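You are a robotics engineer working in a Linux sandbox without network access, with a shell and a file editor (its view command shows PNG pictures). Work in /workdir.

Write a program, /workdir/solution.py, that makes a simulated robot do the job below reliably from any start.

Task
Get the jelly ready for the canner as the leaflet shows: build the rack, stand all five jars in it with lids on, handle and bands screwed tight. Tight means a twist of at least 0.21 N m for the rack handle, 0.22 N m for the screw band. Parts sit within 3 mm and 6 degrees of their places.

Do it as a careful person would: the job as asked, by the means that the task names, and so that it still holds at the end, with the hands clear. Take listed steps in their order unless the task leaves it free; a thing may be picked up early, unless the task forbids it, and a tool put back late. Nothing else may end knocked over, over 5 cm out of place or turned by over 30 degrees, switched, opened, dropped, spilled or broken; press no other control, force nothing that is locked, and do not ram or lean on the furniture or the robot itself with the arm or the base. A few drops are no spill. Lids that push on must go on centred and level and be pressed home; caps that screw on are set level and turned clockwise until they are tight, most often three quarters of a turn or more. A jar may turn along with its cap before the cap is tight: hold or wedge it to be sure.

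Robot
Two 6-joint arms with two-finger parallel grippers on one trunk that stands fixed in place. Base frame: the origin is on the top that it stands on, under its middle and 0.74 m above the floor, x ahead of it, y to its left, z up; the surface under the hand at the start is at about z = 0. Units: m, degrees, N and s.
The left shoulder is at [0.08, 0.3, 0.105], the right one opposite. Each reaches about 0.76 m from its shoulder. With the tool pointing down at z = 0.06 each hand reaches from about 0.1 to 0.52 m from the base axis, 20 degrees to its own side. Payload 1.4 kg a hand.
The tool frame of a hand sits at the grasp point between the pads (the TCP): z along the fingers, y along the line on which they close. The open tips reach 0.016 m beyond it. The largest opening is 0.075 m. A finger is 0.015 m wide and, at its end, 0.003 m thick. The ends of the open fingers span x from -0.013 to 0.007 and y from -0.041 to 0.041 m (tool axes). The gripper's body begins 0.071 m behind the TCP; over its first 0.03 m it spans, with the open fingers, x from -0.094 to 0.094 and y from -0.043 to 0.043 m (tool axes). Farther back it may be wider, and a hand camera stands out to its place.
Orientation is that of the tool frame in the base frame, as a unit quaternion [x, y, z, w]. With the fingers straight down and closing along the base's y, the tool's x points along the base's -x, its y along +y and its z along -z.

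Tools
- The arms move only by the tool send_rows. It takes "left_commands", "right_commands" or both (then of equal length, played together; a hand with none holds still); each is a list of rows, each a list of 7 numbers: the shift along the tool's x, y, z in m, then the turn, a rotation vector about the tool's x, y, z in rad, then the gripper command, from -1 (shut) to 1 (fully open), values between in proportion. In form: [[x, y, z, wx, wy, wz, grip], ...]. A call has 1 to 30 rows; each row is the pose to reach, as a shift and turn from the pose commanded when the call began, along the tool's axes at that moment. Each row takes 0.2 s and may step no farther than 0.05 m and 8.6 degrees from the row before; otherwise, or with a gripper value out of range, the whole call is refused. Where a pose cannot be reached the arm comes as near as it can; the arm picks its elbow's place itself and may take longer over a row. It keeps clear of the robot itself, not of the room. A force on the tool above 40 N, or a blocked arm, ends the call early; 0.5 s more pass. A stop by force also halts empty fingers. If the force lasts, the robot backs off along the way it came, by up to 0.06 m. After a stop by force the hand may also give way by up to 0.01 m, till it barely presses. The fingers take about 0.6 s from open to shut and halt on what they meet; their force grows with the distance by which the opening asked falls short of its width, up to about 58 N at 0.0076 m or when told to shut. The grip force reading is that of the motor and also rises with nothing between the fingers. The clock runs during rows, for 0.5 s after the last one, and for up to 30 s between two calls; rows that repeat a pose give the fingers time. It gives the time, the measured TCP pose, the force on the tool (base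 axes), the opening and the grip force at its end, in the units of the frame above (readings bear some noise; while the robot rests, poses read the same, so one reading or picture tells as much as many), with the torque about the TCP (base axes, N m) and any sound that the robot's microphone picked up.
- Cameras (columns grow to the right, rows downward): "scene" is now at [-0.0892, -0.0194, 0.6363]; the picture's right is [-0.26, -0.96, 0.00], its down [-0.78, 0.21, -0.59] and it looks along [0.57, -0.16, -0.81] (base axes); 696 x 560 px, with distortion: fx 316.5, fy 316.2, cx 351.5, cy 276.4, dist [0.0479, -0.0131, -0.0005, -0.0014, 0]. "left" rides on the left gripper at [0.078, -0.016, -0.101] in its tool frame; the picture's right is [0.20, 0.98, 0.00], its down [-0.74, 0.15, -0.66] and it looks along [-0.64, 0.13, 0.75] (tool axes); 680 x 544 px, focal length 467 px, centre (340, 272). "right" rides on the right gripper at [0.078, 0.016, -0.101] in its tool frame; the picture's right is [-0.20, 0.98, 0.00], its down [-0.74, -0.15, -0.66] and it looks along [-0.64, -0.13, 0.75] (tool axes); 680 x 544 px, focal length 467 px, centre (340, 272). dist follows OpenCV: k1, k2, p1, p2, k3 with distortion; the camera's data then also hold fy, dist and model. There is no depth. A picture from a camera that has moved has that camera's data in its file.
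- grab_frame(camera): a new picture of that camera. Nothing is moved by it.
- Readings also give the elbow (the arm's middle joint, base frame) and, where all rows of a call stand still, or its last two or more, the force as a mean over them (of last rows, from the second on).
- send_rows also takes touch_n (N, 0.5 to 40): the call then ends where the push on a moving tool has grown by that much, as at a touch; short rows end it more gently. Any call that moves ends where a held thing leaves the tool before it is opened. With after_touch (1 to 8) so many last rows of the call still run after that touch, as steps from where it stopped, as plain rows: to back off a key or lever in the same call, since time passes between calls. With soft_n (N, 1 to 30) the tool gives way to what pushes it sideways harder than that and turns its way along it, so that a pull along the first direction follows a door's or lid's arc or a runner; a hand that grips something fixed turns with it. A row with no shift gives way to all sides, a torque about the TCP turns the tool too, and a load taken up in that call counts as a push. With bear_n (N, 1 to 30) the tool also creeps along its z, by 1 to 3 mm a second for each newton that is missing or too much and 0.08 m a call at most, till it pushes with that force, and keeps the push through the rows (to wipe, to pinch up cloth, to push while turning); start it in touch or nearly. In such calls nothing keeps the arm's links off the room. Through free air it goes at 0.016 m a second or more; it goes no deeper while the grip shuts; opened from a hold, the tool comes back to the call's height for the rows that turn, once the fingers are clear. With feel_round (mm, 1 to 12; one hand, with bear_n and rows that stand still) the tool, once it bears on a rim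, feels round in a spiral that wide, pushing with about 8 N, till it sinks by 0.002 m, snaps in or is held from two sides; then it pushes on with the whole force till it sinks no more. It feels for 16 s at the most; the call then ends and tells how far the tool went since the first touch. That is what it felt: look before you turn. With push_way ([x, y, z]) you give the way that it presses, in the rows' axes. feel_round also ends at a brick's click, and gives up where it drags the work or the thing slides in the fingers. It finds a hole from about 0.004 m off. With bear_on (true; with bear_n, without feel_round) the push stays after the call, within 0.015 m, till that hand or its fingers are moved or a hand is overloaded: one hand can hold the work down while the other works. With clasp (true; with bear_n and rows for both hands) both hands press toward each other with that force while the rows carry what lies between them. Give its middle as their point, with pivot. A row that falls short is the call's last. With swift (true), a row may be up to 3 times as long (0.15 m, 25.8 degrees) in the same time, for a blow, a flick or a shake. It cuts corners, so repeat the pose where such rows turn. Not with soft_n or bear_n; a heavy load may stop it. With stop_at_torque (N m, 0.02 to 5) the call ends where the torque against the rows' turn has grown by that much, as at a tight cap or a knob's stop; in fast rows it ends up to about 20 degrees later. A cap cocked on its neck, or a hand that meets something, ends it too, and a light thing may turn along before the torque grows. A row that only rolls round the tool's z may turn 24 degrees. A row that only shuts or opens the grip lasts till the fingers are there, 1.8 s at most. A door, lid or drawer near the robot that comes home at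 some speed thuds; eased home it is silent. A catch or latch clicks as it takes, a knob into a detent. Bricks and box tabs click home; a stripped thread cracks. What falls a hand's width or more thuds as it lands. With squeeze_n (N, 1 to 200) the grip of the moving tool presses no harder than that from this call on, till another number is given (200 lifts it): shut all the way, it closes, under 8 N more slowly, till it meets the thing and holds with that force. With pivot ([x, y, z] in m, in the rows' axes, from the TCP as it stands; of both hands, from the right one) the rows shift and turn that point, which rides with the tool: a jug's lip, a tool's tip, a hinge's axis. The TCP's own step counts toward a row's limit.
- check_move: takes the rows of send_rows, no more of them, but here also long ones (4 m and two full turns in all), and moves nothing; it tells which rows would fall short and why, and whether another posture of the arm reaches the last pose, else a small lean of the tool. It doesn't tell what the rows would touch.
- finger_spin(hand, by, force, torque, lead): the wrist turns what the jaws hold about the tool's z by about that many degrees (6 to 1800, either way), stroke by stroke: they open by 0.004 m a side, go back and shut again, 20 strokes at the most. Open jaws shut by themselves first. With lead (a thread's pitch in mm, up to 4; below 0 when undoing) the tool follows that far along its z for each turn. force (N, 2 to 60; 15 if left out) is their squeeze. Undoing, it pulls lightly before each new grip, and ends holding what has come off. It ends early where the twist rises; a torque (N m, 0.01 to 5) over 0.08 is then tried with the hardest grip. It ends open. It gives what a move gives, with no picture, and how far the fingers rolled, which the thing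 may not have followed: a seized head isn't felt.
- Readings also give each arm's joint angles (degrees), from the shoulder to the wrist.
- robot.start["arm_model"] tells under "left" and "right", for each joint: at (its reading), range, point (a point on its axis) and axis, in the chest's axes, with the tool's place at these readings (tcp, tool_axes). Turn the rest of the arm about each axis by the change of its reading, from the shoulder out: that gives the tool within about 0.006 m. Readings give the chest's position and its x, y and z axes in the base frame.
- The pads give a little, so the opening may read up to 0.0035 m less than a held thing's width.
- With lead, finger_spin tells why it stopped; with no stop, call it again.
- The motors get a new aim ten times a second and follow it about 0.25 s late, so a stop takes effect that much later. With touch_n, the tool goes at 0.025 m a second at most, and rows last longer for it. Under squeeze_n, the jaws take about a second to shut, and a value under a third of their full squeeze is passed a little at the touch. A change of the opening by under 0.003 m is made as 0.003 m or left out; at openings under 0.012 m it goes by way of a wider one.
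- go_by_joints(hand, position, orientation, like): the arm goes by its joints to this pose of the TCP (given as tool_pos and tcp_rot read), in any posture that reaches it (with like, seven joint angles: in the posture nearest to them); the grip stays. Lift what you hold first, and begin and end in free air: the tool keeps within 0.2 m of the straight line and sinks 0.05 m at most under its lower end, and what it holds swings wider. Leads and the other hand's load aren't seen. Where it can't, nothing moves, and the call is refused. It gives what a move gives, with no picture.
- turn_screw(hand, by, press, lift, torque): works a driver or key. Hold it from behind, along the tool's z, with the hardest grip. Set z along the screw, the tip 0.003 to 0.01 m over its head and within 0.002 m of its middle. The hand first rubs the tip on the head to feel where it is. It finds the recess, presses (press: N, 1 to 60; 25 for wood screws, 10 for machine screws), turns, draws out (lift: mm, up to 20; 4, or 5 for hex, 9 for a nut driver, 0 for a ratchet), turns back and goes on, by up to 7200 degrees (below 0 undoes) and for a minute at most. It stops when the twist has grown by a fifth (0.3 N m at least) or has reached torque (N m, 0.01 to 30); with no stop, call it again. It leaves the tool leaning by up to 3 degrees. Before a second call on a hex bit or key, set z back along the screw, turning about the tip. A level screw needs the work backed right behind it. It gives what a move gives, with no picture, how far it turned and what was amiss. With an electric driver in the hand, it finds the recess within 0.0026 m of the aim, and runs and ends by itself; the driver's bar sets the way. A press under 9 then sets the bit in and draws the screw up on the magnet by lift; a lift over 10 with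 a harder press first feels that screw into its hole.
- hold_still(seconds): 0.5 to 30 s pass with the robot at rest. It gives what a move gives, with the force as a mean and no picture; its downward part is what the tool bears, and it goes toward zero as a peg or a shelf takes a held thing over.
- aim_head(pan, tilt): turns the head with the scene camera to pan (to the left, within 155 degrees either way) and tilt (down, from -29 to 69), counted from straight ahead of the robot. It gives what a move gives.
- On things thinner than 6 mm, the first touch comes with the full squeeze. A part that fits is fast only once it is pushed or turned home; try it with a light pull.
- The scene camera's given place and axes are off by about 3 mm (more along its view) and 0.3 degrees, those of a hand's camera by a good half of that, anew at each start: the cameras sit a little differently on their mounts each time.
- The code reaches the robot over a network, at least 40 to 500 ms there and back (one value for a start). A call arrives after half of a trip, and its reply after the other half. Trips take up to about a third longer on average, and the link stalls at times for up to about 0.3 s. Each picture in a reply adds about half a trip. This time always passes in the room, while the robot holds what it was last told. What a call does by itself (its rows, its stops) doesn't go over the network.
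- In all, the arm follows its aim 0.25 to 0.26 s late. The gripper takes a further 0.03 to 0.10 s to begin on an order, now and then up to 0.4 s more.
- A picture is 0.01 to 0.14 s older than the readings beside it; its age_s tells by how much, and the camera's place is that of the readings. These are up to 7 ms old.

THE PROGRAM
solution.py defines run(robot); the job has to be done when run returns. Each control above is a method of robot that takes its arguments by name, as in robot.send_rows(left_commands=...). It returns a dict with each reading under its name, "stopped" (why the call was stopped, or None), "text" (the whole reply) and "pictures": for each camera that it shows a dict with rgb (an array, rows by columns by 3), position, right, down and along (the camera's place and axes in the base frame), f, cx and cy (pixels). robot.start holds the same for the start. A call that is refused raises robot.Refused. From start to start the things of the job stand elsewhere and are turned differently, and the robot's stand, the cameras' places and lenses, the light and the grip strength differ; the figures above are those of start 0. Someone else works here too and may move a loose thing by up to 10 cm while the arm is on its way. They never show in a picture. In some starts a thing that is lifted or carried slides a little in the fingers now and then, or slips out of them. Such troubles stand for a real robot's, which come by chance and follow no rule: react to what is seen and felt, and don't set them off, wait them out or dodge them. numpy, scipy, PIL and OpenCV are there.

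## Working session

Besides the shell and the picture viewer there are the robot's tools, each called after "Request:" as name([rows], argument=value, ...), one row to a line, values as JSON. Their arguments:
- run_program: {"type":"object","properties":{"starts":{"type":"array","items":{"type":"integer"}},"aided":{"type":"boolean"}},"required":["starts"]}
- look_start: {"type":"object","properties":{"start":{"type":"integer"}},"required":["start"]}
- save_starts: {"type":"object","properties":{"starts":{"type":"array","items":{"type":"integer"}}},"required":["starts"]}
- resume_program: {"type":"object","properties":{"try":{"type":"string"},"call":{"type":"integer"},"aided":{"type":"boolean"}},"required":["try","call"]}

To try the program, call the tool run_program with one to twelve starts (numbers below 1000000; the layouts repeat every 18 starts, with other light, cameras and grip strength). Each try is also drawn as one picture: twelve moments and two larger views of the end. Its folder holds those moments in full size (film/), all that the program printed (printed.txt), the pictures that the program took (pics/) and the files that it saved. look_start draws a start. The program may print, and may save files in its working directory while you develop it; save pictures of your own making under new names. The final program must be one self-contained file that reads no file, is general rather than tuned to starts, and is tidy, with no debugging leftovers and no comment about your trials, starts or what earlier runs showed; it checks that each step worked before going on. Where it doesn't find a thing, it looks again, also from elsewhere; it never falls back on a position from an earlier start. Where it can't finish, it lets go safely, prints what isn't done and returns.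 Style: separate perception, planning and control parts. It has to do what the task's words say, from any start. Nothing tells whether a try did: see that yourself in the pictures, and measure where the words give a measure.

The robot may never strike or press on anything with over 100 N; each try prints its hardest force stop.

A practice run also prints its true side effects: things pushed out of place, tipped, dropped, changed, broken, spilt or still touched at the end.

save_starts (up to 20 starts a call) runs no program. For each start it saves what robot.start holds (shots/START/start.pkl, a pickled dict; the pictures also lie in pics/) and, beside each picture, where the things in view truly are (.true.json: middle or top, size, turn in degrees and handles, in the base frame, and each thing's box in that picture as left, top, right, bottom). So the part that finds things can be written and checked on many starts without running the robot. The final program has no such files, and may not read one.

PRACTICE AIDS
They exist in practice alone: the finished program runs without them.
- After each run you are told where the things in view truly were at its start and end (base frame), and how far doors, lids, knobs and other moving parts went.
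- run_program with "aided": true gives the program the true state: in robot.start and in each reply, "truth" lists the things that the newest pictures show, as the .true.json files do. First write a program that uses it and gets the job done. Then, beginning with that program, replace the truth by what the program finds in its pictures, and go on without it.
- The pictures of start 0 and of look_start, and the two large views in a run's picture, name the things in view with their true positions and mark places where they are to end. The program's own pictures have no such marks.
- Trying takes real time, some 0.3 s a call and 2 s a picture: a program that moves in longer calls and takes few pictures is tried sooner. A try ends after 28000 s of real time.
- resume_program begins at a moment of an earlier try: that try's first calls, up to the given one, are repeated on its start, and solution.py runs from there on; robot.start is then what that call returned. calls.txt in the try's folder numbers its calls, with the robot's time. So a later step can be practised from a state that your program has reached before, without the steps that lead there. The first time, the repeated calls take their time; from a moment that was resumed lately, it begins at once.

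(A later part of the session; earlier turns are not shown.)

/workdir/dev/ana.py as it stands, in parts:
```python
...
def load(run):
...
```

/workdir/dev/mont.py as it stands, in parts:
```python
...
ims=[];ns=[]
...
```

View /workdir/tmp/a.png

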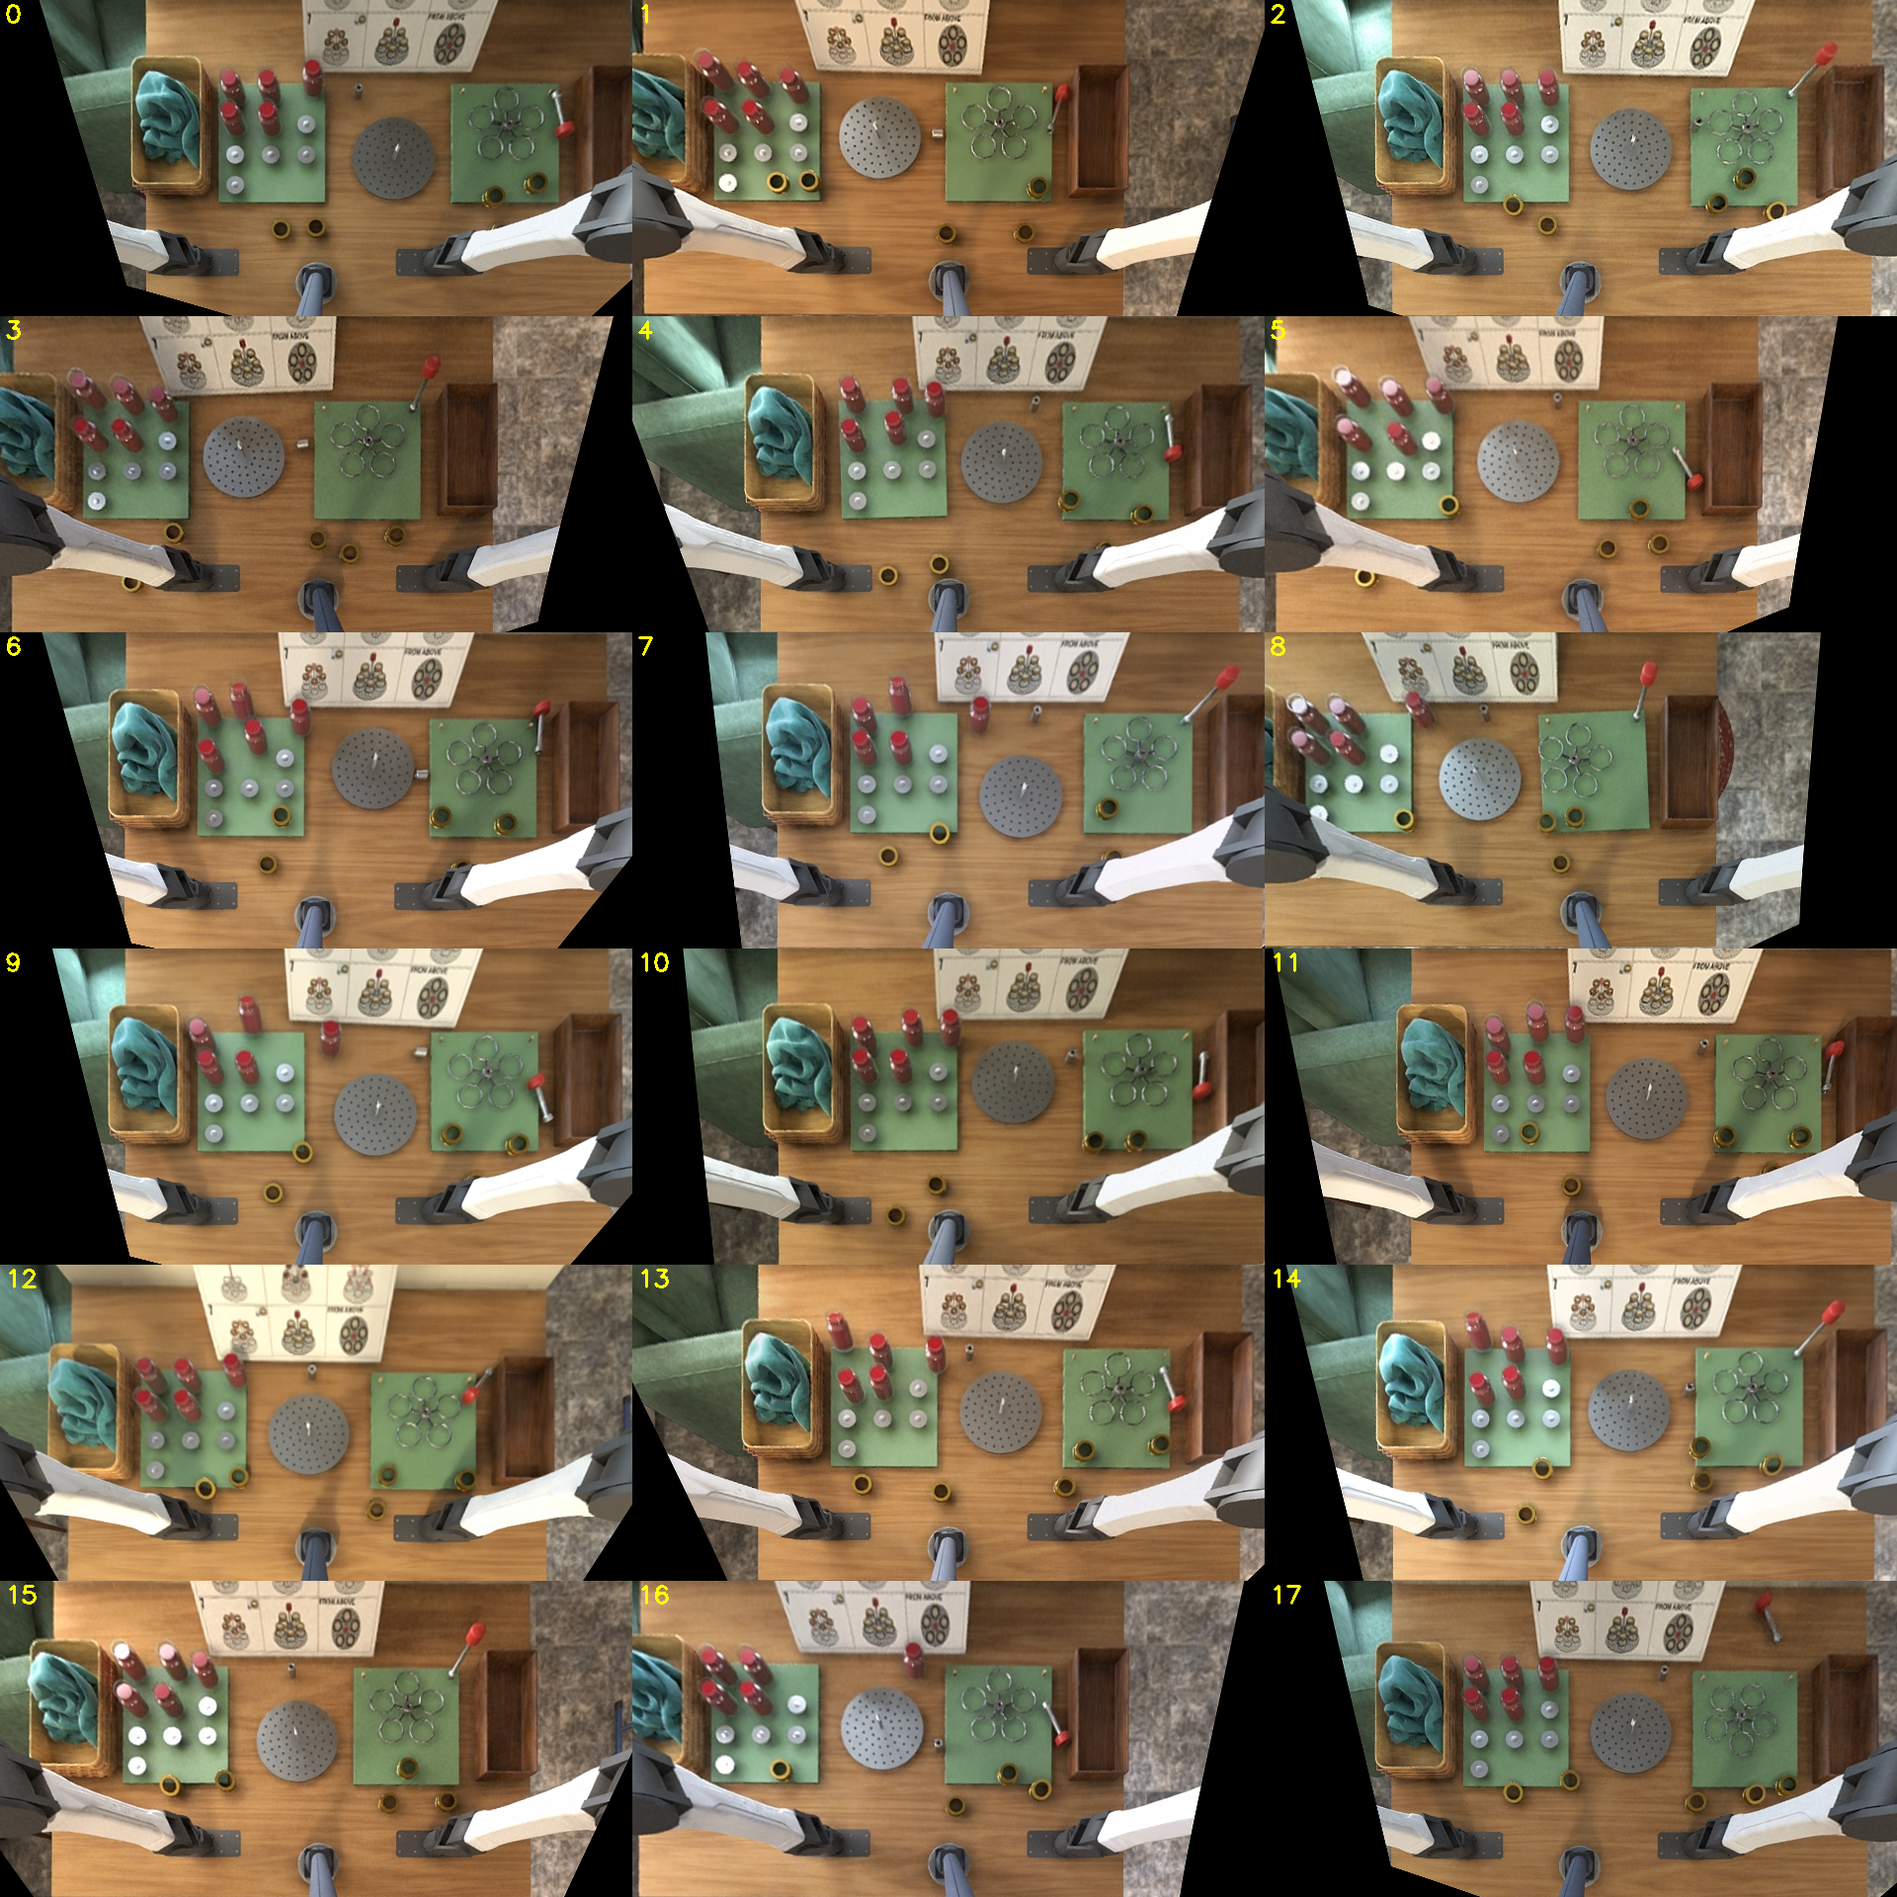

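```bash
cd /workdir; ls; ls dev runs; cat dev/kin.py; cat dev/exp_base.py
```

```text
dev
pics
runs
shots
solution.py
start0
tmp
dev:
a2.py
a3.py
a4.py
ana.py
e1.py
e2.py
e3.py
e4.py
exp_base.py
fitkin.py
kin.py
mont.py

runs:
002_start15
003_start0
004_start0
005_start0
005_start12
005_start30
006_start15
007_start0
007_start1
007_start2
007_start3
007_start4
007_start5
007_start6
007_start7
007_start8
008_start10
008_start11
008_start12
008_start13
008_start14
008_start15
008_start16
008_start17
008_start9
import numpy as np
from scipy.spatial.transform import Rotation as Rot

UP = np.array([0.0, 0.0, 1.0])
DOWN_AXES = np.diag([-1.0, 1.0, -1.0])
JOINT_AXES = np.array([[0, 0, 1], [0, 1, 0], [0, 1, 0], [0, 1, 0], [-1, 0, 0], [0, 0, -1]], float)
JOINT_POINTS = np.array([[0, 0, 0], [.02, 0, .105], [.02, 0, .369], [.265, 0, .429], [.265, 0, .355], [.265, 0, .355]])
HOME_TCP = np.array([.221, 0, .1887])
JOINT_LOW = np.radians([-148, -88, -88, -178, -88, -118])
JOINT_HIGH = np.radians([148, 118, 85, -2, 88, 118])
BASES = {'left': np.array([.06, .3, 0]), 'right': np.array([.06, -.3, 0])}

def rot(v):
    return Rot.from_rotvec(np.asarray(v, float)).as_matrix()
def rotvec(R):
    return Rot.from_matrix(R).as_rotvec()
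def pose(R, p):
    T = np.eye(4); T[:3, :3] = R; T[:3, 3] = p
    return T
def inv(T):
    return pose(T[:3, :3].T, -T[:3, :3].T @ T[:3, 3])
def joints_of(side, angles):
    a = np.radians(np.array(angles, float)[[0, 1, 3, 4, 5, 6]] - [0, 0, 90, 90, 90, 0])
    return a * ([-1, 1, 1, 1, -1, -1] if side == 'left' else 1)
def fk(side, q, frames=False):
    T = pose(np.eye(3), BASES[side]); F = []
    for a, p, x in zip(JOINT_AXES, JOINT_POINTS, q):
        R = rot(a * x)
        T = T @ pose(R, p - R @ p); F.append(T)
    T = T @ pose(DOWN_AXES, HOME_TCP)
    return (T, F) if frames else T
def jac(side, q):
    T, F = fk(side, q, True); J = np.zeros((6, 6))
    for i in range(6):
        a = F[i][:3, :3] @ JOINT_AXES[i]; p = F[i][:3, :3] @ JOINT_POINTS[i] + F[i][:3, 3]
        J[:3, i] = np.cross(a, T[:3, 3] - p); J[3:, i] = a
    return J
def ik(side, T):
    w = T[:3, 3] + T[:3, :3] @ [-.044, 0, -.1663] - BASES[side]
    q1 = np.arctan2(w[1], w[0])
    M = rot([0, 0, -q1]) @ T[:3, :3] @ DOWN_AXES
    phi = np.arctan2(M[0, 2], M[2, 2]); q5 = np.arcsin(np.clip(M[1, 2], -1, 1)); q6 = -np.arctan2(M[1, 0], M[1, 1])
    r = np.hypot(w[0], w[1]) + .074 * np.sin(phi) - .02; h = w[2] + .074 * np.cos(phi) - .105
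    a, b = .264, np.hypot(.245, .06)
    c = (r * r + h * h - a * a - b * b) / (2 * a * b)
    if abs(c) > 1: return None
    bend = np.arccos(c)
    q2 = np.arctan2(r, h) - np.arctan2(b * np.sin(bend), a + b * np.cos(bend))
    q3 = bend - np.arctan2(.245, .06)
    return np.array([q1, q2, q3, phi - q2 - q3, q5, q6])
def margin(side, T):
    q = ik(side, T)
    return -1.0 if q is None else float(np.min(np.minimum(q - JOINT_LOW, JOINT_HIGH - q)))
def tool_pose(p, yaw=0.0, lean=0.0, toward=None):
    """fingers down, camera looking along yaw; lean tips the fingers toward the bearing `toward`"""
    toward = yaw if toward is None else toward
    L = rot(np.radians(lean) * np.array([np.sin(np.radians(toward)), -np.cos(np.radians(toward)), 0]))
    return pose(L @ rot([0, 0, np.radians(yaw)]) @ DOWN_AXES, p)
def read_pose(side, r):
    return pose(Rot.from_quat(r[side + '_tcp_rot']).as_matrix(), r[side + '_tool_pos'])
import pickle, time
class Rig:
    def __init__(s, robot):
        s.robot = robot; s.log = []; s.r = robot.start; s.npic = 0
        s.cmd = {k: read_pose(k, robot.start) for k in BASES}; s.grip = {k: 1.0 for k in BASES}
    def call(s, name, tag=None, **kw):
        r = getattr(s.robot, name)(**kw)
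        if 't' in r: s.r = r
        e = {k: v for k, v in r.items() if k != 'pictures'}
        if r.get('pictures'):
            s.npic += 1
            e['pic'] = {c: {k: v for k, v in p.items() if k != 'rgb'} for c, p in r['pictures'].items()}; e['npic'] = s.npic
            e['read'] = {k: v for k, v in s.r.items() if k not in ('pictures', 'truth')}
        e.update(name=name, kw=kw, tag=tag, cmd={k: v.copy() for k, v in s.cmd.items()})
        s.log.append(e)
        return r
    def save(s):
        pickle.dump(s.log, open('log.pkl', 'wb'))
    def rows(s, side, poses, grip=None, tag=None, **kw):
        if grip is not None: s.grip[side] = grip
        r = None
        for i in range(0, len(poses), 30):
            C = inv(s.cmd[side]); rows = []
            for P in poses[i:i + 30]:
                D = C @ P; rows.append([float(x) for x in (*D[:3, 3], *rotvec(D[:3, :3]), s.grip[side])])
            s.cmd[side] = poses[i:i + 30][-1].copy()
            r = s.call('send_rows', tag=tag, **{side + '_commands': rows}, **kw)
            if r['stopped'] or any('reach' in k for k in r): print('NOTE', tag, r['stopped'], [(k, r[k]) for k in r if 'reach' in k])
            if r['stopped']: break
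        return r
    def line(s, A, B, step=.03, deg=7):
        d = B[:3, 3] - A[:3, 3]; w = rotvec(A[:3, :3].T @ B[:3, :3])
        n = int(max(1, np.ceil(np.linalg.norm(d) / step), np.ceil(np.degrees(np.linalg.norm(w)) / deg)))
        return [pose(A[:3, :3] @ rot(w * k / n), A[:3, 3] + d * k / n) for k in range(1, n + 1)]
    def move(s, side, T, step=.03, hold=1, **kw):
        return s.rows(side, s.line(s.cmd[side], T, step) + [T] * hold, **kw)
    def jmove(s, side, T, hold=1, **kw):
        a, b = ik(side, s.cmd[side]), ik(side, T)
        n = 1
        while True:
            P = [fk(side, a + (b - a) * k / n) for k in range(n + 1)]
            if all(np.linalg.norm((inv(x) @ y)[:3, 3]) < .04 and np.linalg.norm(rotvec((inv(x) @ y)[:3, :3])) < .14 for x, y in zip(P, P[1:])): break
            n += 1
        return s.rows(side, P[1:] + [T] * hold, **kw)
    def goto(s, side, T, **kw):
        s.cmd[side] = T.copy()
        return s.call('go_by_joints', hand=side, position=[float(x) for x in T[:3, 3]], orientation=[float(x) for x in Rot.from_matrix(T[:3, :3]).as_quat()], **kw)
    def snap(s, cam, tag=None):
        r = s.call('grab_frame', tag=tag, camera=cam)

        return r['pictures'][cam]
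    def both(s, targets, hold=1, tag=None):
        qa = {k: ik(k, s.cmd[k]) for k in targets}; n = 1
        while True:
            P = {k: [fk(k, qa[k] + (targets[k] - qa[k]) * i / n) for i in range(n + 1)] for k in targets}
            if all(np.linalg.norm((inv(x) @ y)[:3, 3]) < .045 and np.linalg.norm(rotvec((inv(x) @ y)[:3, :3])) < .14 for p in P.values() for x, y in zip(p, p[1:])): break
            n += 1
        P = {k: p[1:] + [p[-1]] * hold for k, p in P.items()}
        for i in range(0, n + hold, 30):
            kw = {}
            for k in P:
                C = inv(s.cmd[k]); kw[k + '_commands'] = [[float(x) for x in (*(C @ T)[:3, 3], *rotvec((C @ T)[:3, :3]), s.grip[k])] for T in P[k][i:i + 30]]
                s.cmd[k] = P[k][i:i + 30][-1]
            r = s.call('send_rows', tag=tag, **kw)
            if r['stopped'] or any('reach' in k for k in r): print('NOTE', tag, r['stopped'], [(k, r[k]) for k in r if 'reach' in k])
```

```bash
cd /workdir; cat dev/ana.py; cat dev/a4.py; cat dev/mont.py; cat dev/e3.py
```

```text
import sys, glob, os, pickle, json, cv2, numpy as np
sys.path.insert(0,'/workdir/dev')
from kin import *
np.set_printoptions(precision=4,suppress=True,linewidth=170)
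def load(run):
    run=sorted(glob.glob(f'/workdir/runs/{run}*'))[0]
    log=pickle.load(open(run+'/log.pkl','rb'))
    fs=sorted([f for f in glob.glob(f'{run}/pics/*.png') if not os.path.basename(f).startswith('000_')],key=lambda f:int(os.path.basename(f).split('_')[0]))
    pics=[e for e in log if 'pic' in e]
    assert len(fs)==len(pics),(len(fs),len(pics))
    for e,f in zip(pics,fs):
        e['cam']=list(e['pic'])[0]; e['p']=e['pic'][e['cam']]; e['file']=f
    return log,pics
def rgb(e): return cv2.imread(e['file'])[:,:,::-1].copy()
def campose(p): 
    M=np.column_stack([p['right'],p['down'],p['along']]); U,_,V=np.linalg.svd(M)
    return pose(U@V,p['position'])
def holes(img):
    g=cv2.GaussianBlur(img.astype(np.float32).mean(2),(0,0),.8)
    bg=cv2.morphologyEx(g,cv2.MORPH_CLOSE,cv2.getStructuringElement(cv2.MORPH_ELLIPSE,(31,31)))
    m=((bg-g)>.2*bg).astype(np.uint8)
    n,lab,st,c=cv2.connectedComponentsWithStats(m)
    out=[]
    for i in range(1,n):
        x,y,w,h,a=st[i]
        if a<20 or a>700 or x==0 or y==0: continue
        ys,xs=np.nonzero(lab[y:y+h,x:x+w]==i); C=np.cov(xs,ys); ev=np.linalg.eigvalsh(C)
        if ev[0]<=0 or ev[1]/ev[0]>6 or a/(4*np.pi*np.sqrt(ev.prod()))<.95: continue
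        col=img[y:y+h,x:x+w][lab[y:y+h,x:x+w]==i].mean(0)
        if col.max()-col.min()>.25*col.max(): continue
        out.append(c[i])
    return np.array(out)
from scipy.spatial import cKDTree
from scipy.optimize import least_squares
HOLES=np.array([[r*np.cos(2*np.pi*k/n),r*np.sin(2*np.pi*k/n)] for r,n in ((.028,10),(.048,15),(.068,20),(.088,25)) for k in range(n)])
def back(C,uv,z,f=467.1):
    d=np.c_[(np.asarray(uv,float)-[340,272]+.5)/f,np.ones(len(uv))]@C[:3,:3].T
    return C[:3,3]+d*((z-C[2,3])/d[:,2])[:,None]
def proj(C,P,f=467.1):
    X=(P-C[:3,3])@C[:3,:3]; return X[:,:2]/X[:,2:]*f+[339.5,271.5]
def plate_pnp(img,C,c,z=.004):
    uv=holes(img)
    if len(uv)<10: return None
    P=back(C,uv,z)[:,:2]; k=np.linalg.norm(P-c,axis=1)<.125; uv=uv[k]; P=P[k]
    if len(P)<10: return None
    tree=cKDTree(HOLES); tp=cKDTree(P); best=(0,)
    dn=tp.query(P,7)[0][:,1:].mean(1)
    Z=P@[1,1j]; M=HOLES@[1,1j]
    for a in np.argsort(dn)[:3]:
        b=tp.query(P[a],2)[1][1]
        for i in [i for i in range(70) if (np.degrees(np.angle(M[i]))+.1)%360<72]:
            for j in tree.query(HOLES[i],7)[1][1:]:
                s=(M[j]-M[i])/(Z[b]-Z[a])
                if not .8<abs(s)<1.25: continue
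                W=(Z-Z[a])*s+M[i]; Q=np.c_[W.real,W.imag]; ok=True
                for rad in (.04,.06,.09,.3,.3):
                    d,ix=tree.query(Q); g=(d<.004)&(np.abs(Z-Z[a])<rad)
                    if g.sum()<6: ok=False;break
                    if rad<.05:
                        A=np.linalg.lstsq(np.c_[P[g],np.ones(g.sum())],HOLES[ix[g]],rcond=None)[0]; Q=np.c_[P,np.ones(len(P))]@A
                    else:
                        H=cv2.findHomography(P[g],HOLES[ix[g]])[0]
                        if H is None: ok=False;break
                        Q=cv2.perspectiveTransform(P[None],H)[0]
                if not ok: continue
                d,ix=tree.query(Q); g=d<.0008
                if g.sum()>best[0]: best=(g.sum(),g,ix)
        if best[0]>.8*len(P): break
    if best[0]<10: return None
    n,g,ix=best; K=np.array([[467.1,0,339.5],[0,467.1,271.5],[0,0,1]])
    X=np.c_[HOLES[ix[g]],np.zeros(n)]
    _,rv,tv=cv2.solvePnP(X,uv[g],K,None,flags=cv2.SOLVEPNP_IPPE); rv,tv=cv2.solvePnPRefineLM(X,uv[g],K,None,rv,tv)
    T=pose(rot(rv.ravel()),tv.ravel()); err=np.sqrt(np.mean((proj(inv(T),X)-uv[g])**2))
    return T,n,len(P),err
import sys; sys.path.insert(0,'/workdir/dev')
from ana import *
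groups=pickle.load(open('/workdir/tmp/cal2.pkl','rb'))
def ex(v): return pose(rot(v[3:]),v[:3])
def grav(side,q):
    T,F=fk(side,q,True); tau=np.zeros(6)
    for k,m,p in ((1,1.47,[.02,0,.24]),(2,1.0,[.14,0,.42]),(3,.47,[.29,0,.39]),(4,.4,[.265,0,.34]),(5,.75,[.255,0,.28])):
        P=F[k][:3,:3]@p+F[k][:3,3]
        for i in range(k+1):
            a=F[i][:3,:3]@JOINT_AXES[i]; o=F[i][:3,:3]@JOINT_POINTS[i]+F[i][:3,3]
            tau[i]+=a@np.cross(P-o,[0,0,-9.81*m])
    return tau
def mount(side):
    s=1 if side=='right' else -1
    M=np.array([[-.203*s,-.7385,-.643],[.9792,-.1535*s,-.133*s],[0,-.6567,.7542]]); U,_,V=np.linalg.svd(M)
    return pose(U@V,[.0778,.0161*s,-.1013])
for key,G in groups.items():
  side=key[1]
  G=[o for o in G if o['n']>=25 and o['tag'] in('plate',)]
  if len(G)<10: continue
  for o in G: o['g']=grav(side,o['qr']); o['d']=np.tanh((o['qc']-o['qr'])/.002)
  for mode in (0,1,2):
    def res(x,raw=False):
        r=[]
        for o in G:
            dq=x[:6].copy()
            dq+=x[18:24]*o['g']
            if mode>=1: dq+=x[24:30]*o['d']
            if mode>=2: dq+=x[30:36]*np.tanh(o['g']/.05)
            T=fk(side,o['qr']+dq)@o['M']@ex(x[6:12])
            P=pose(rot([0,0,x[15]])@o['P'][:3,:3],o['P'][:3,3]+x[12:15])
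            D=inv(P)@T@o['T']; r.append(np.r_[D[:3,3]*1e3/.3,np.degrees(rotvec(D[:3,:3]))/.1])
        r=np.array(r)
        if raw: return r*[.3,.3,.3,.1,.1,.1]
        return np.r_[r.ravel(),x[:6]/.05,x[6:9]/.002,x[9:12]/.005,x[12:14]/.0004,(x[14]-.001)/.002,x[15]/.006,x[16:18],x[18:21]/.002,x[21:24]/.02,x[24:36]/.005]
    s=least_squares(res,np.zeros(36)); x=s.x
    np.set_printoptions(precision=2)
    print(key,mode,'rms',res(x,True).std(0),'off',np.degrees(x[:6]),'cam',x[6:9]*1e3,np.degrees(x[9:12]),'plate',x[12:15]*1e3)
    if mode: print('      flex',np.degrees(x[18:24]),'dir',np.degrees(x[24:30]),'play',np.degrees(x[30:36]))
import sys, cv2, glob, numpy as np, os
# usage: mont.py run out cols scale n1 n2 ...   (n = ordinal of the program's pictures, from 1)
run,out,cols,scale=sys.argv[1],sys.argv[2],int(sys.argv[3]),float(sys.argv[4])
run=sorted(glob.glob(f'/workdir/runs/{run}*'))[0]
fs=sorted([f for f in glob.glob(f'{run}/pics/*.png') if not os.path.basename(f).startswith('000_')],key=lambda f:os.path.getmtime(f)*0+int(os.path.basename(f).split('_')[0]))
ims=[];ns=[]
for a in sys.argv[5:]:
    if '-' in a: x,y=a.split('-'); ns+=list(range(int(x),int(y)+1))
    else: ns.append(int(a))
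for n in ns:
    if n>len(fs): continue
    im=cv2.imread(fs[n-1]); c=np.zeros((560,696,3),np.uint8); c[:im.shape[0],:im.shape[1]]=im
    c=cv2.resize(c,None,fx=scale,fy=scale,interpolation=cv2.INTER_AREA)
    cv2.putText(c,str(n),(5,22),0,.7,(0,255,255),2); ims.append(c)
while len(ims)%cols: ims.append(np.zeros_like(ims[0]))
cv2.imwrite(f'/workdir/tmp/{out}.png',np.vstack([np.hstack(ims[i:i+cols]) for i in range(0,len(ims),cols)]))
def run(robot):
    R = Rig(robot)
    try:
        for side, sg in (('left', 1), ('right', -1)):
            R.goto(side, tool_pose([.34, sg * .3, .15]))
        def view(side, p, yaw=0, lean=0, toward=None, tag=None, cam=None):
            T = tool_pose(p, yaw, lean, toward); m = margin(side, T)
            if m < 0.01: print('unreachable', p, yaw, lean, m); return
            t0 = time.time(); R.jmove(side, T, tag=tag); t1 = time.time()
            if cam != '': R.snap(cam or side, tag)
            print(tag, round(t1 - t0, 2), round(time.time() - t1, 2))
        # start 15: plate .322,.055
        for side, b in (('left', -43), ('right', 53)):
            for dy, lean, back, z in ((0, 0, .06, .13), (60, 10, .04, .11), (-60, 10, .04, .11), (0, 25, .03, .1)):
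                yaw = b + dy; d = np.array([np.cos(np.radians(yaw)), np.sin(np.radians(yaw))])
                view(side, [*(np.array([.322, .055]) - back * d), z], yaw, lean + (8 if side == 'right' else 0), b, tag='plate')
            if side == 'left':
                view(side, [.32, .055, .08], -43, 30, tag='stud')
                view(side, [.42, .10, .12], -25, 15, tag='spacer')
                view(side, [.49, .072, .045], -25, 25, tag='spacer')
                view(side, [.42, .10, .13], -25, 15, tag='spacer', cam='')
                view(side, [.42, .25, .13], 20, 15, tag='jar')
                view(side, [.465, .277, .085], 10, 25, tag='jar')
                view(side, [.36, .25, .13], 20, 15, tag='jar', cam='')
                view(side, [.3, .275, .05], 0, 30, tag='lid')
                view(side, [.25, .24, .12], -20, 0, tag='band')
                view(side, [.2, .24, .06], -20, 0, tag='band')
                view(side, [.3, .3, .14], 0, 0, cam='')
        view('right', [.35, -.3, .17], 0, 15, tag='handle')
        view('right', [.44, -.335, .15], -5, 20, tag='handle')
        view('right', [.42, -.335, .09], -5, 30, tag='handle')
        view('right', [.3, -.3, .15], 0, 10, cam='')
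        view('right', [.26, -.12, .16], 70, 25, cam='')
        for yaw in (0, -50, -100, -150):
            view('left', [.3, .10, .1], yaw, 0, tag='grip', cam='right')
        R.snap('scene')
    finally:
        R.save()
```

View /workdir/start0/pics/000_scene.png

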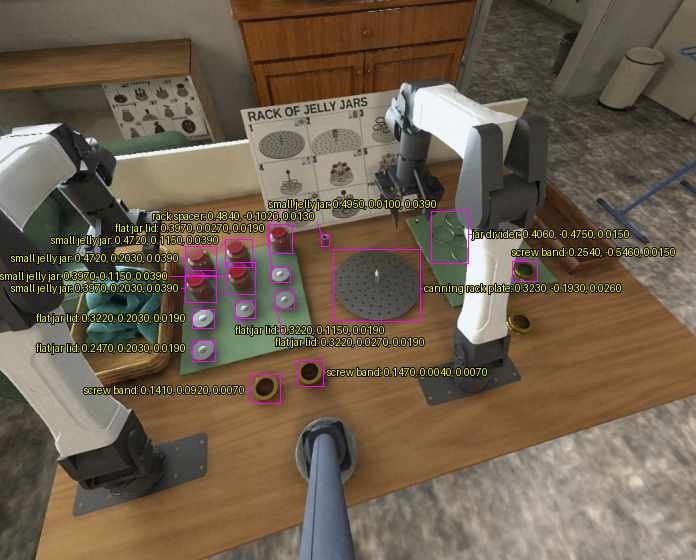

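```bash
cd /workdir; python -c "
import sys; sys.path.insert(0,'dev')
from ana import *
for run in ('004_start0','006_start15'):
    log,pics=load(run)
    print(run,[(i+1,e['cam'][0],e['tag']) for i,e in enumerate(pics)])
import pickle
L=pickle.load(open('tmp/layouts.pkl','rb'))
print(type(L), L[15] if not isinstance(L,dict) else L[15])
"; python dev/mont.py 006_start15 m1 4 0.55 5-16
```

```text
004_start0 [(1, 'r', 'plate'), (2, 'r', 'plate'), (3, 'r', 'plate'), (4, 'r', 'plate'), (5, 'r', 'plate'), (6, 'r', 'plate'), (7, 'r', None), (8, 'r', 'divider'), (9, 'r', 'divider'), (10, 'r', 'band'), (11, 'r', 'band'), (12, 'r', 'band'), (13, 'r', 'park'), (14, 's', None), (15, 'l', 'jars'), (16, 'l', 'jars'), (17, 'l', 'lids'), (18, 'l', 'lids'), (19, 'l', 'lids'), (20, 'l', 'band'), (21, 'l', 'band'), (22, 'l', 'band'), (23, 's', None)]
006_start15 [(1, 'l', 'plate'), (2, 'l', 'plate'), (3, 'l', 'plate'), (4, 'l', 'plate'), (5, 'l', 'stud'), (6, 'l', 'spacer'), (7, 'l', 'spacer'), (8, 'l', 'jar'), (9, 'l', 'jar'), (10, 'l', 'lid'), (11, 'l', 'band'), (12, 'l', 'band'), (13, 'r', 'plate'), (14, 'r', 'plate'), (15, 'r', 'plate'), (16, 'r', 'plate'), (17, 'r', 'handle'), (18, 'r', 'handle'), (19, 'r', 'handle'), (20, 'r', 'grip'), (21, 'r', 'grip'), (22, 'r', 'grip'), (23, 'r', 'grip'), (24, 's', None)]
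<class 'dict'> [{'name': 'canning rack plate', 'centre': [0.322, 0.055, 0.026], 'size': [0.208, 0.208, 0.053], 'yaw': -107.0, 'tilt': 0, 'foot_top_z': [0.0, 0.053]}, {'name': 'rack spacer', 'centre': [0.496, 0.069, 0.013], 'size': [0.02, 0.02, 0.026], 'yaw': -45.0, 'tilt': 0, 'foot_top_z': [0.0, 0.026]}, {'name': 'jar divider', 'centre': [0.406, -0.225, 0.015], 'size': [0.188, 0.183, 0.014], 'yaw': -90.0, 'tilt': 0, 'foot_top_z': [0.008, 0.022]}, {'name': 'small jelly jar', 'centre': [0.493, 0.461, 0.039], 'size': [0.052, 0.052, 0.062], 'yaw': -79.0, 'tilt': 0, 'foot_top_z': [0.008, 0.07]}, {'name': 'flat jar lid', 'centre': [0.399, 0.279, 0.019], 'size': [0.044, 0.044, 0.004], 'yaw': -90.0, 'tilt': 0, 'foot_top_z': [0.017, 0.021]}, {'name': 'small jelly jar', 'centre': [0.492, 0.356, 0.039], 'size': [0.052, 0.052, 0.062], 'yaw': -69.0, 'tilt': 0, 'foot_top_z': [0.008, 0.07]}, {'name': 'flat jar lid', 'centre': [0.324, 0.454, 0.019], 'size': [0.044, 0.044, 0.004], 'yaw': -90.0, 'tilt': 0, 'foot_top_z': [0.017, 0.021]}, {'name': 'small jelly jar', 'centre': [0.474, 0.279, 0.039], 'size': [0.052, 0.052, 0.062], 'yaw': -90.0, 'tilt': 0, 'foot_top_z': [0.008, 0.07]}, {'name': 'flat jar lid', 'centre': [0.324, 0.366, 0.019], 'size': [0.044, 0.044, 0.004], 'yaw': -90.0, 'tilt': 0, 'foot_top_z': [0.017, 0.021]}, {'name': 'small jelly jar', 'centre': [0.399, 0.455, 0.039], 'size': [0.052, 0.052, 0.062], 'yaw': -90.0, 'tilt': 0, 'foot_top_z': [0.008, 0.07]}, {'name': 'flat jar lid', 'centre': [0.324, 0.278, 0.019], 'size': [0.044, 0.044, 0.004], 'yaw': -90.0, 'tilt': 0, 'foot_top_z': [0.017, 0.021]}, {'name': 'small jelly jar', 'centre': [0.399, 0.367, 0.039], 'size': [0.052, 0.052, 0.062], 'yaw': -90.0, 'tilt': 0, 'foot_top_z': [0.008, 0.07]}, {'name': 'flat jar lid', 'centre':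 [0.249, 0.454, 0.019], 'size': [0.044, 0.044, 0.004], 'yaw': -90.0, 'tilt': 0, 'foot_top_z': [0.017, 0.021]}, {'name': 'rack handle', 'centre': [0.486, -0.337, 0.064], 'size': [0.032, 0.032, 0.112], 'yaw': -90.0, 'tilt': 0, 'foot_top_z': [0.008, 0.12]}, {'name': 'screw band', 'centre': [0.202, 0.374, 0.013], 'size': [0.05, 0.05, 0.014], 'yaw': -79.0, 'tilt': 14, 'foot_top_z': [-0.001, 0.026]}, {'name': 'screw band', 'centre': [0.216, 0.236, 0.012], 'size': [0.05, 0.05, 0.014], 'yaw': -133.0, 'tilt': 12, 'foot_top_z': [0.0, 0.024]}]
```

View /workdir/tmp/m1.png

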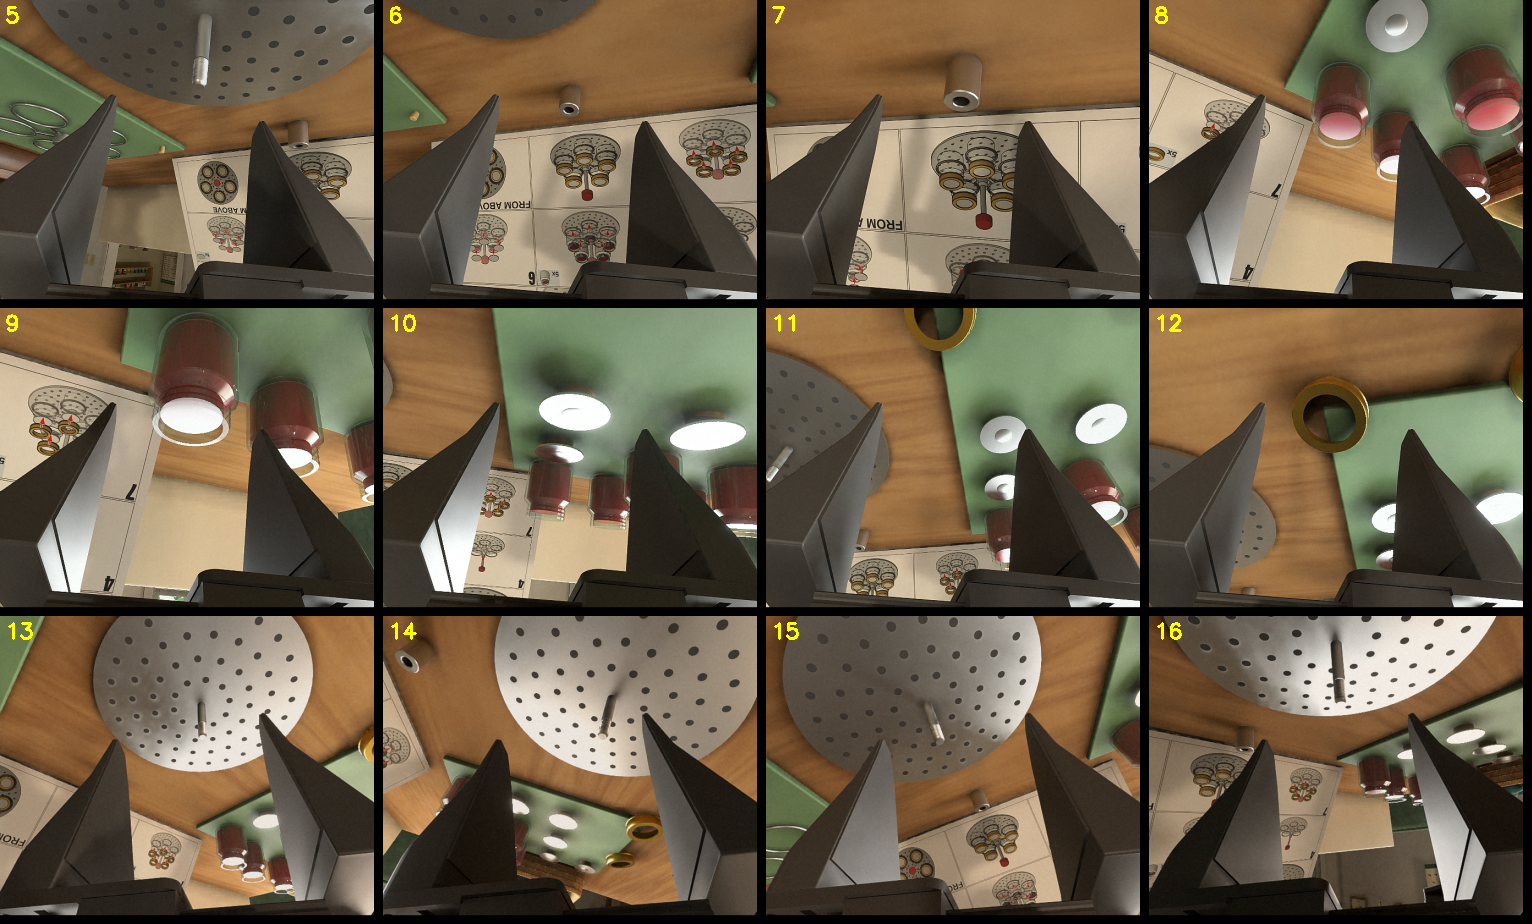

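```bash
cd /workdir; cat > dev/crop.py <<'E'
import sys; sys.path.insert(0,'/workdir/dev')
import cv2, glob, os, numpy as np
# usage: crop.py out cols size  run:n:u:v:half ...
out,cols,size=sys.argv[1],int(sys.argv[2]),int(sys.argv[3]); ims=[]
for a in sys.argv[4:]:
    run,n,u,v,h=a.split(':'); n,u,v,h=int(n),int(u),int(v),int(h)
    run=sorted(glob.glob(f'/workdir/runs/{run}*'))[0]
    fs=sorted([f for f in glob.glob(f'{run}/pics/*.png') if not os.path.basename(f).startswith('000_')],key=lambda f:int(os.path.basename(f).split('_')[0]))
    im=cv2.copyMakeBorder(cv2.imread(fs[n-1]),400,400,400,400,cv2.BORDER_CONSTANT)[v-h+400:v+h+400,u-h+400:u+h+400]
    im=cv2.resize(im,(size,size),interpolation=cv2.INTER_CUBIC)[::-1,::-1].copy(); cv2.putText(im,str(n),(5,20),0,.6,(0,255,255),2); ims.append(im)
while len(ims)%cols: ims.append(np.zeros_like(ims[0]))
cv2.imwrite(f'/workdir/tmp/{out}.png',np.vstack([np.hstack(ims[i:i+cols]) for i in range(0,len(ims),cols)]))
E
python dev/crop.py c1 3 480 006:9:90:130:130 006:8:355:185:100 006:10:350:185:90 006:12:330:195:90 006:7:360:150:65 006:5:368:95:80; python dev/mont.py 004_start0 m1 2 1 8 9;  python dev/mont.py 006_start15 m2 3 0.7 17-22
```

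```text
(no output)
```

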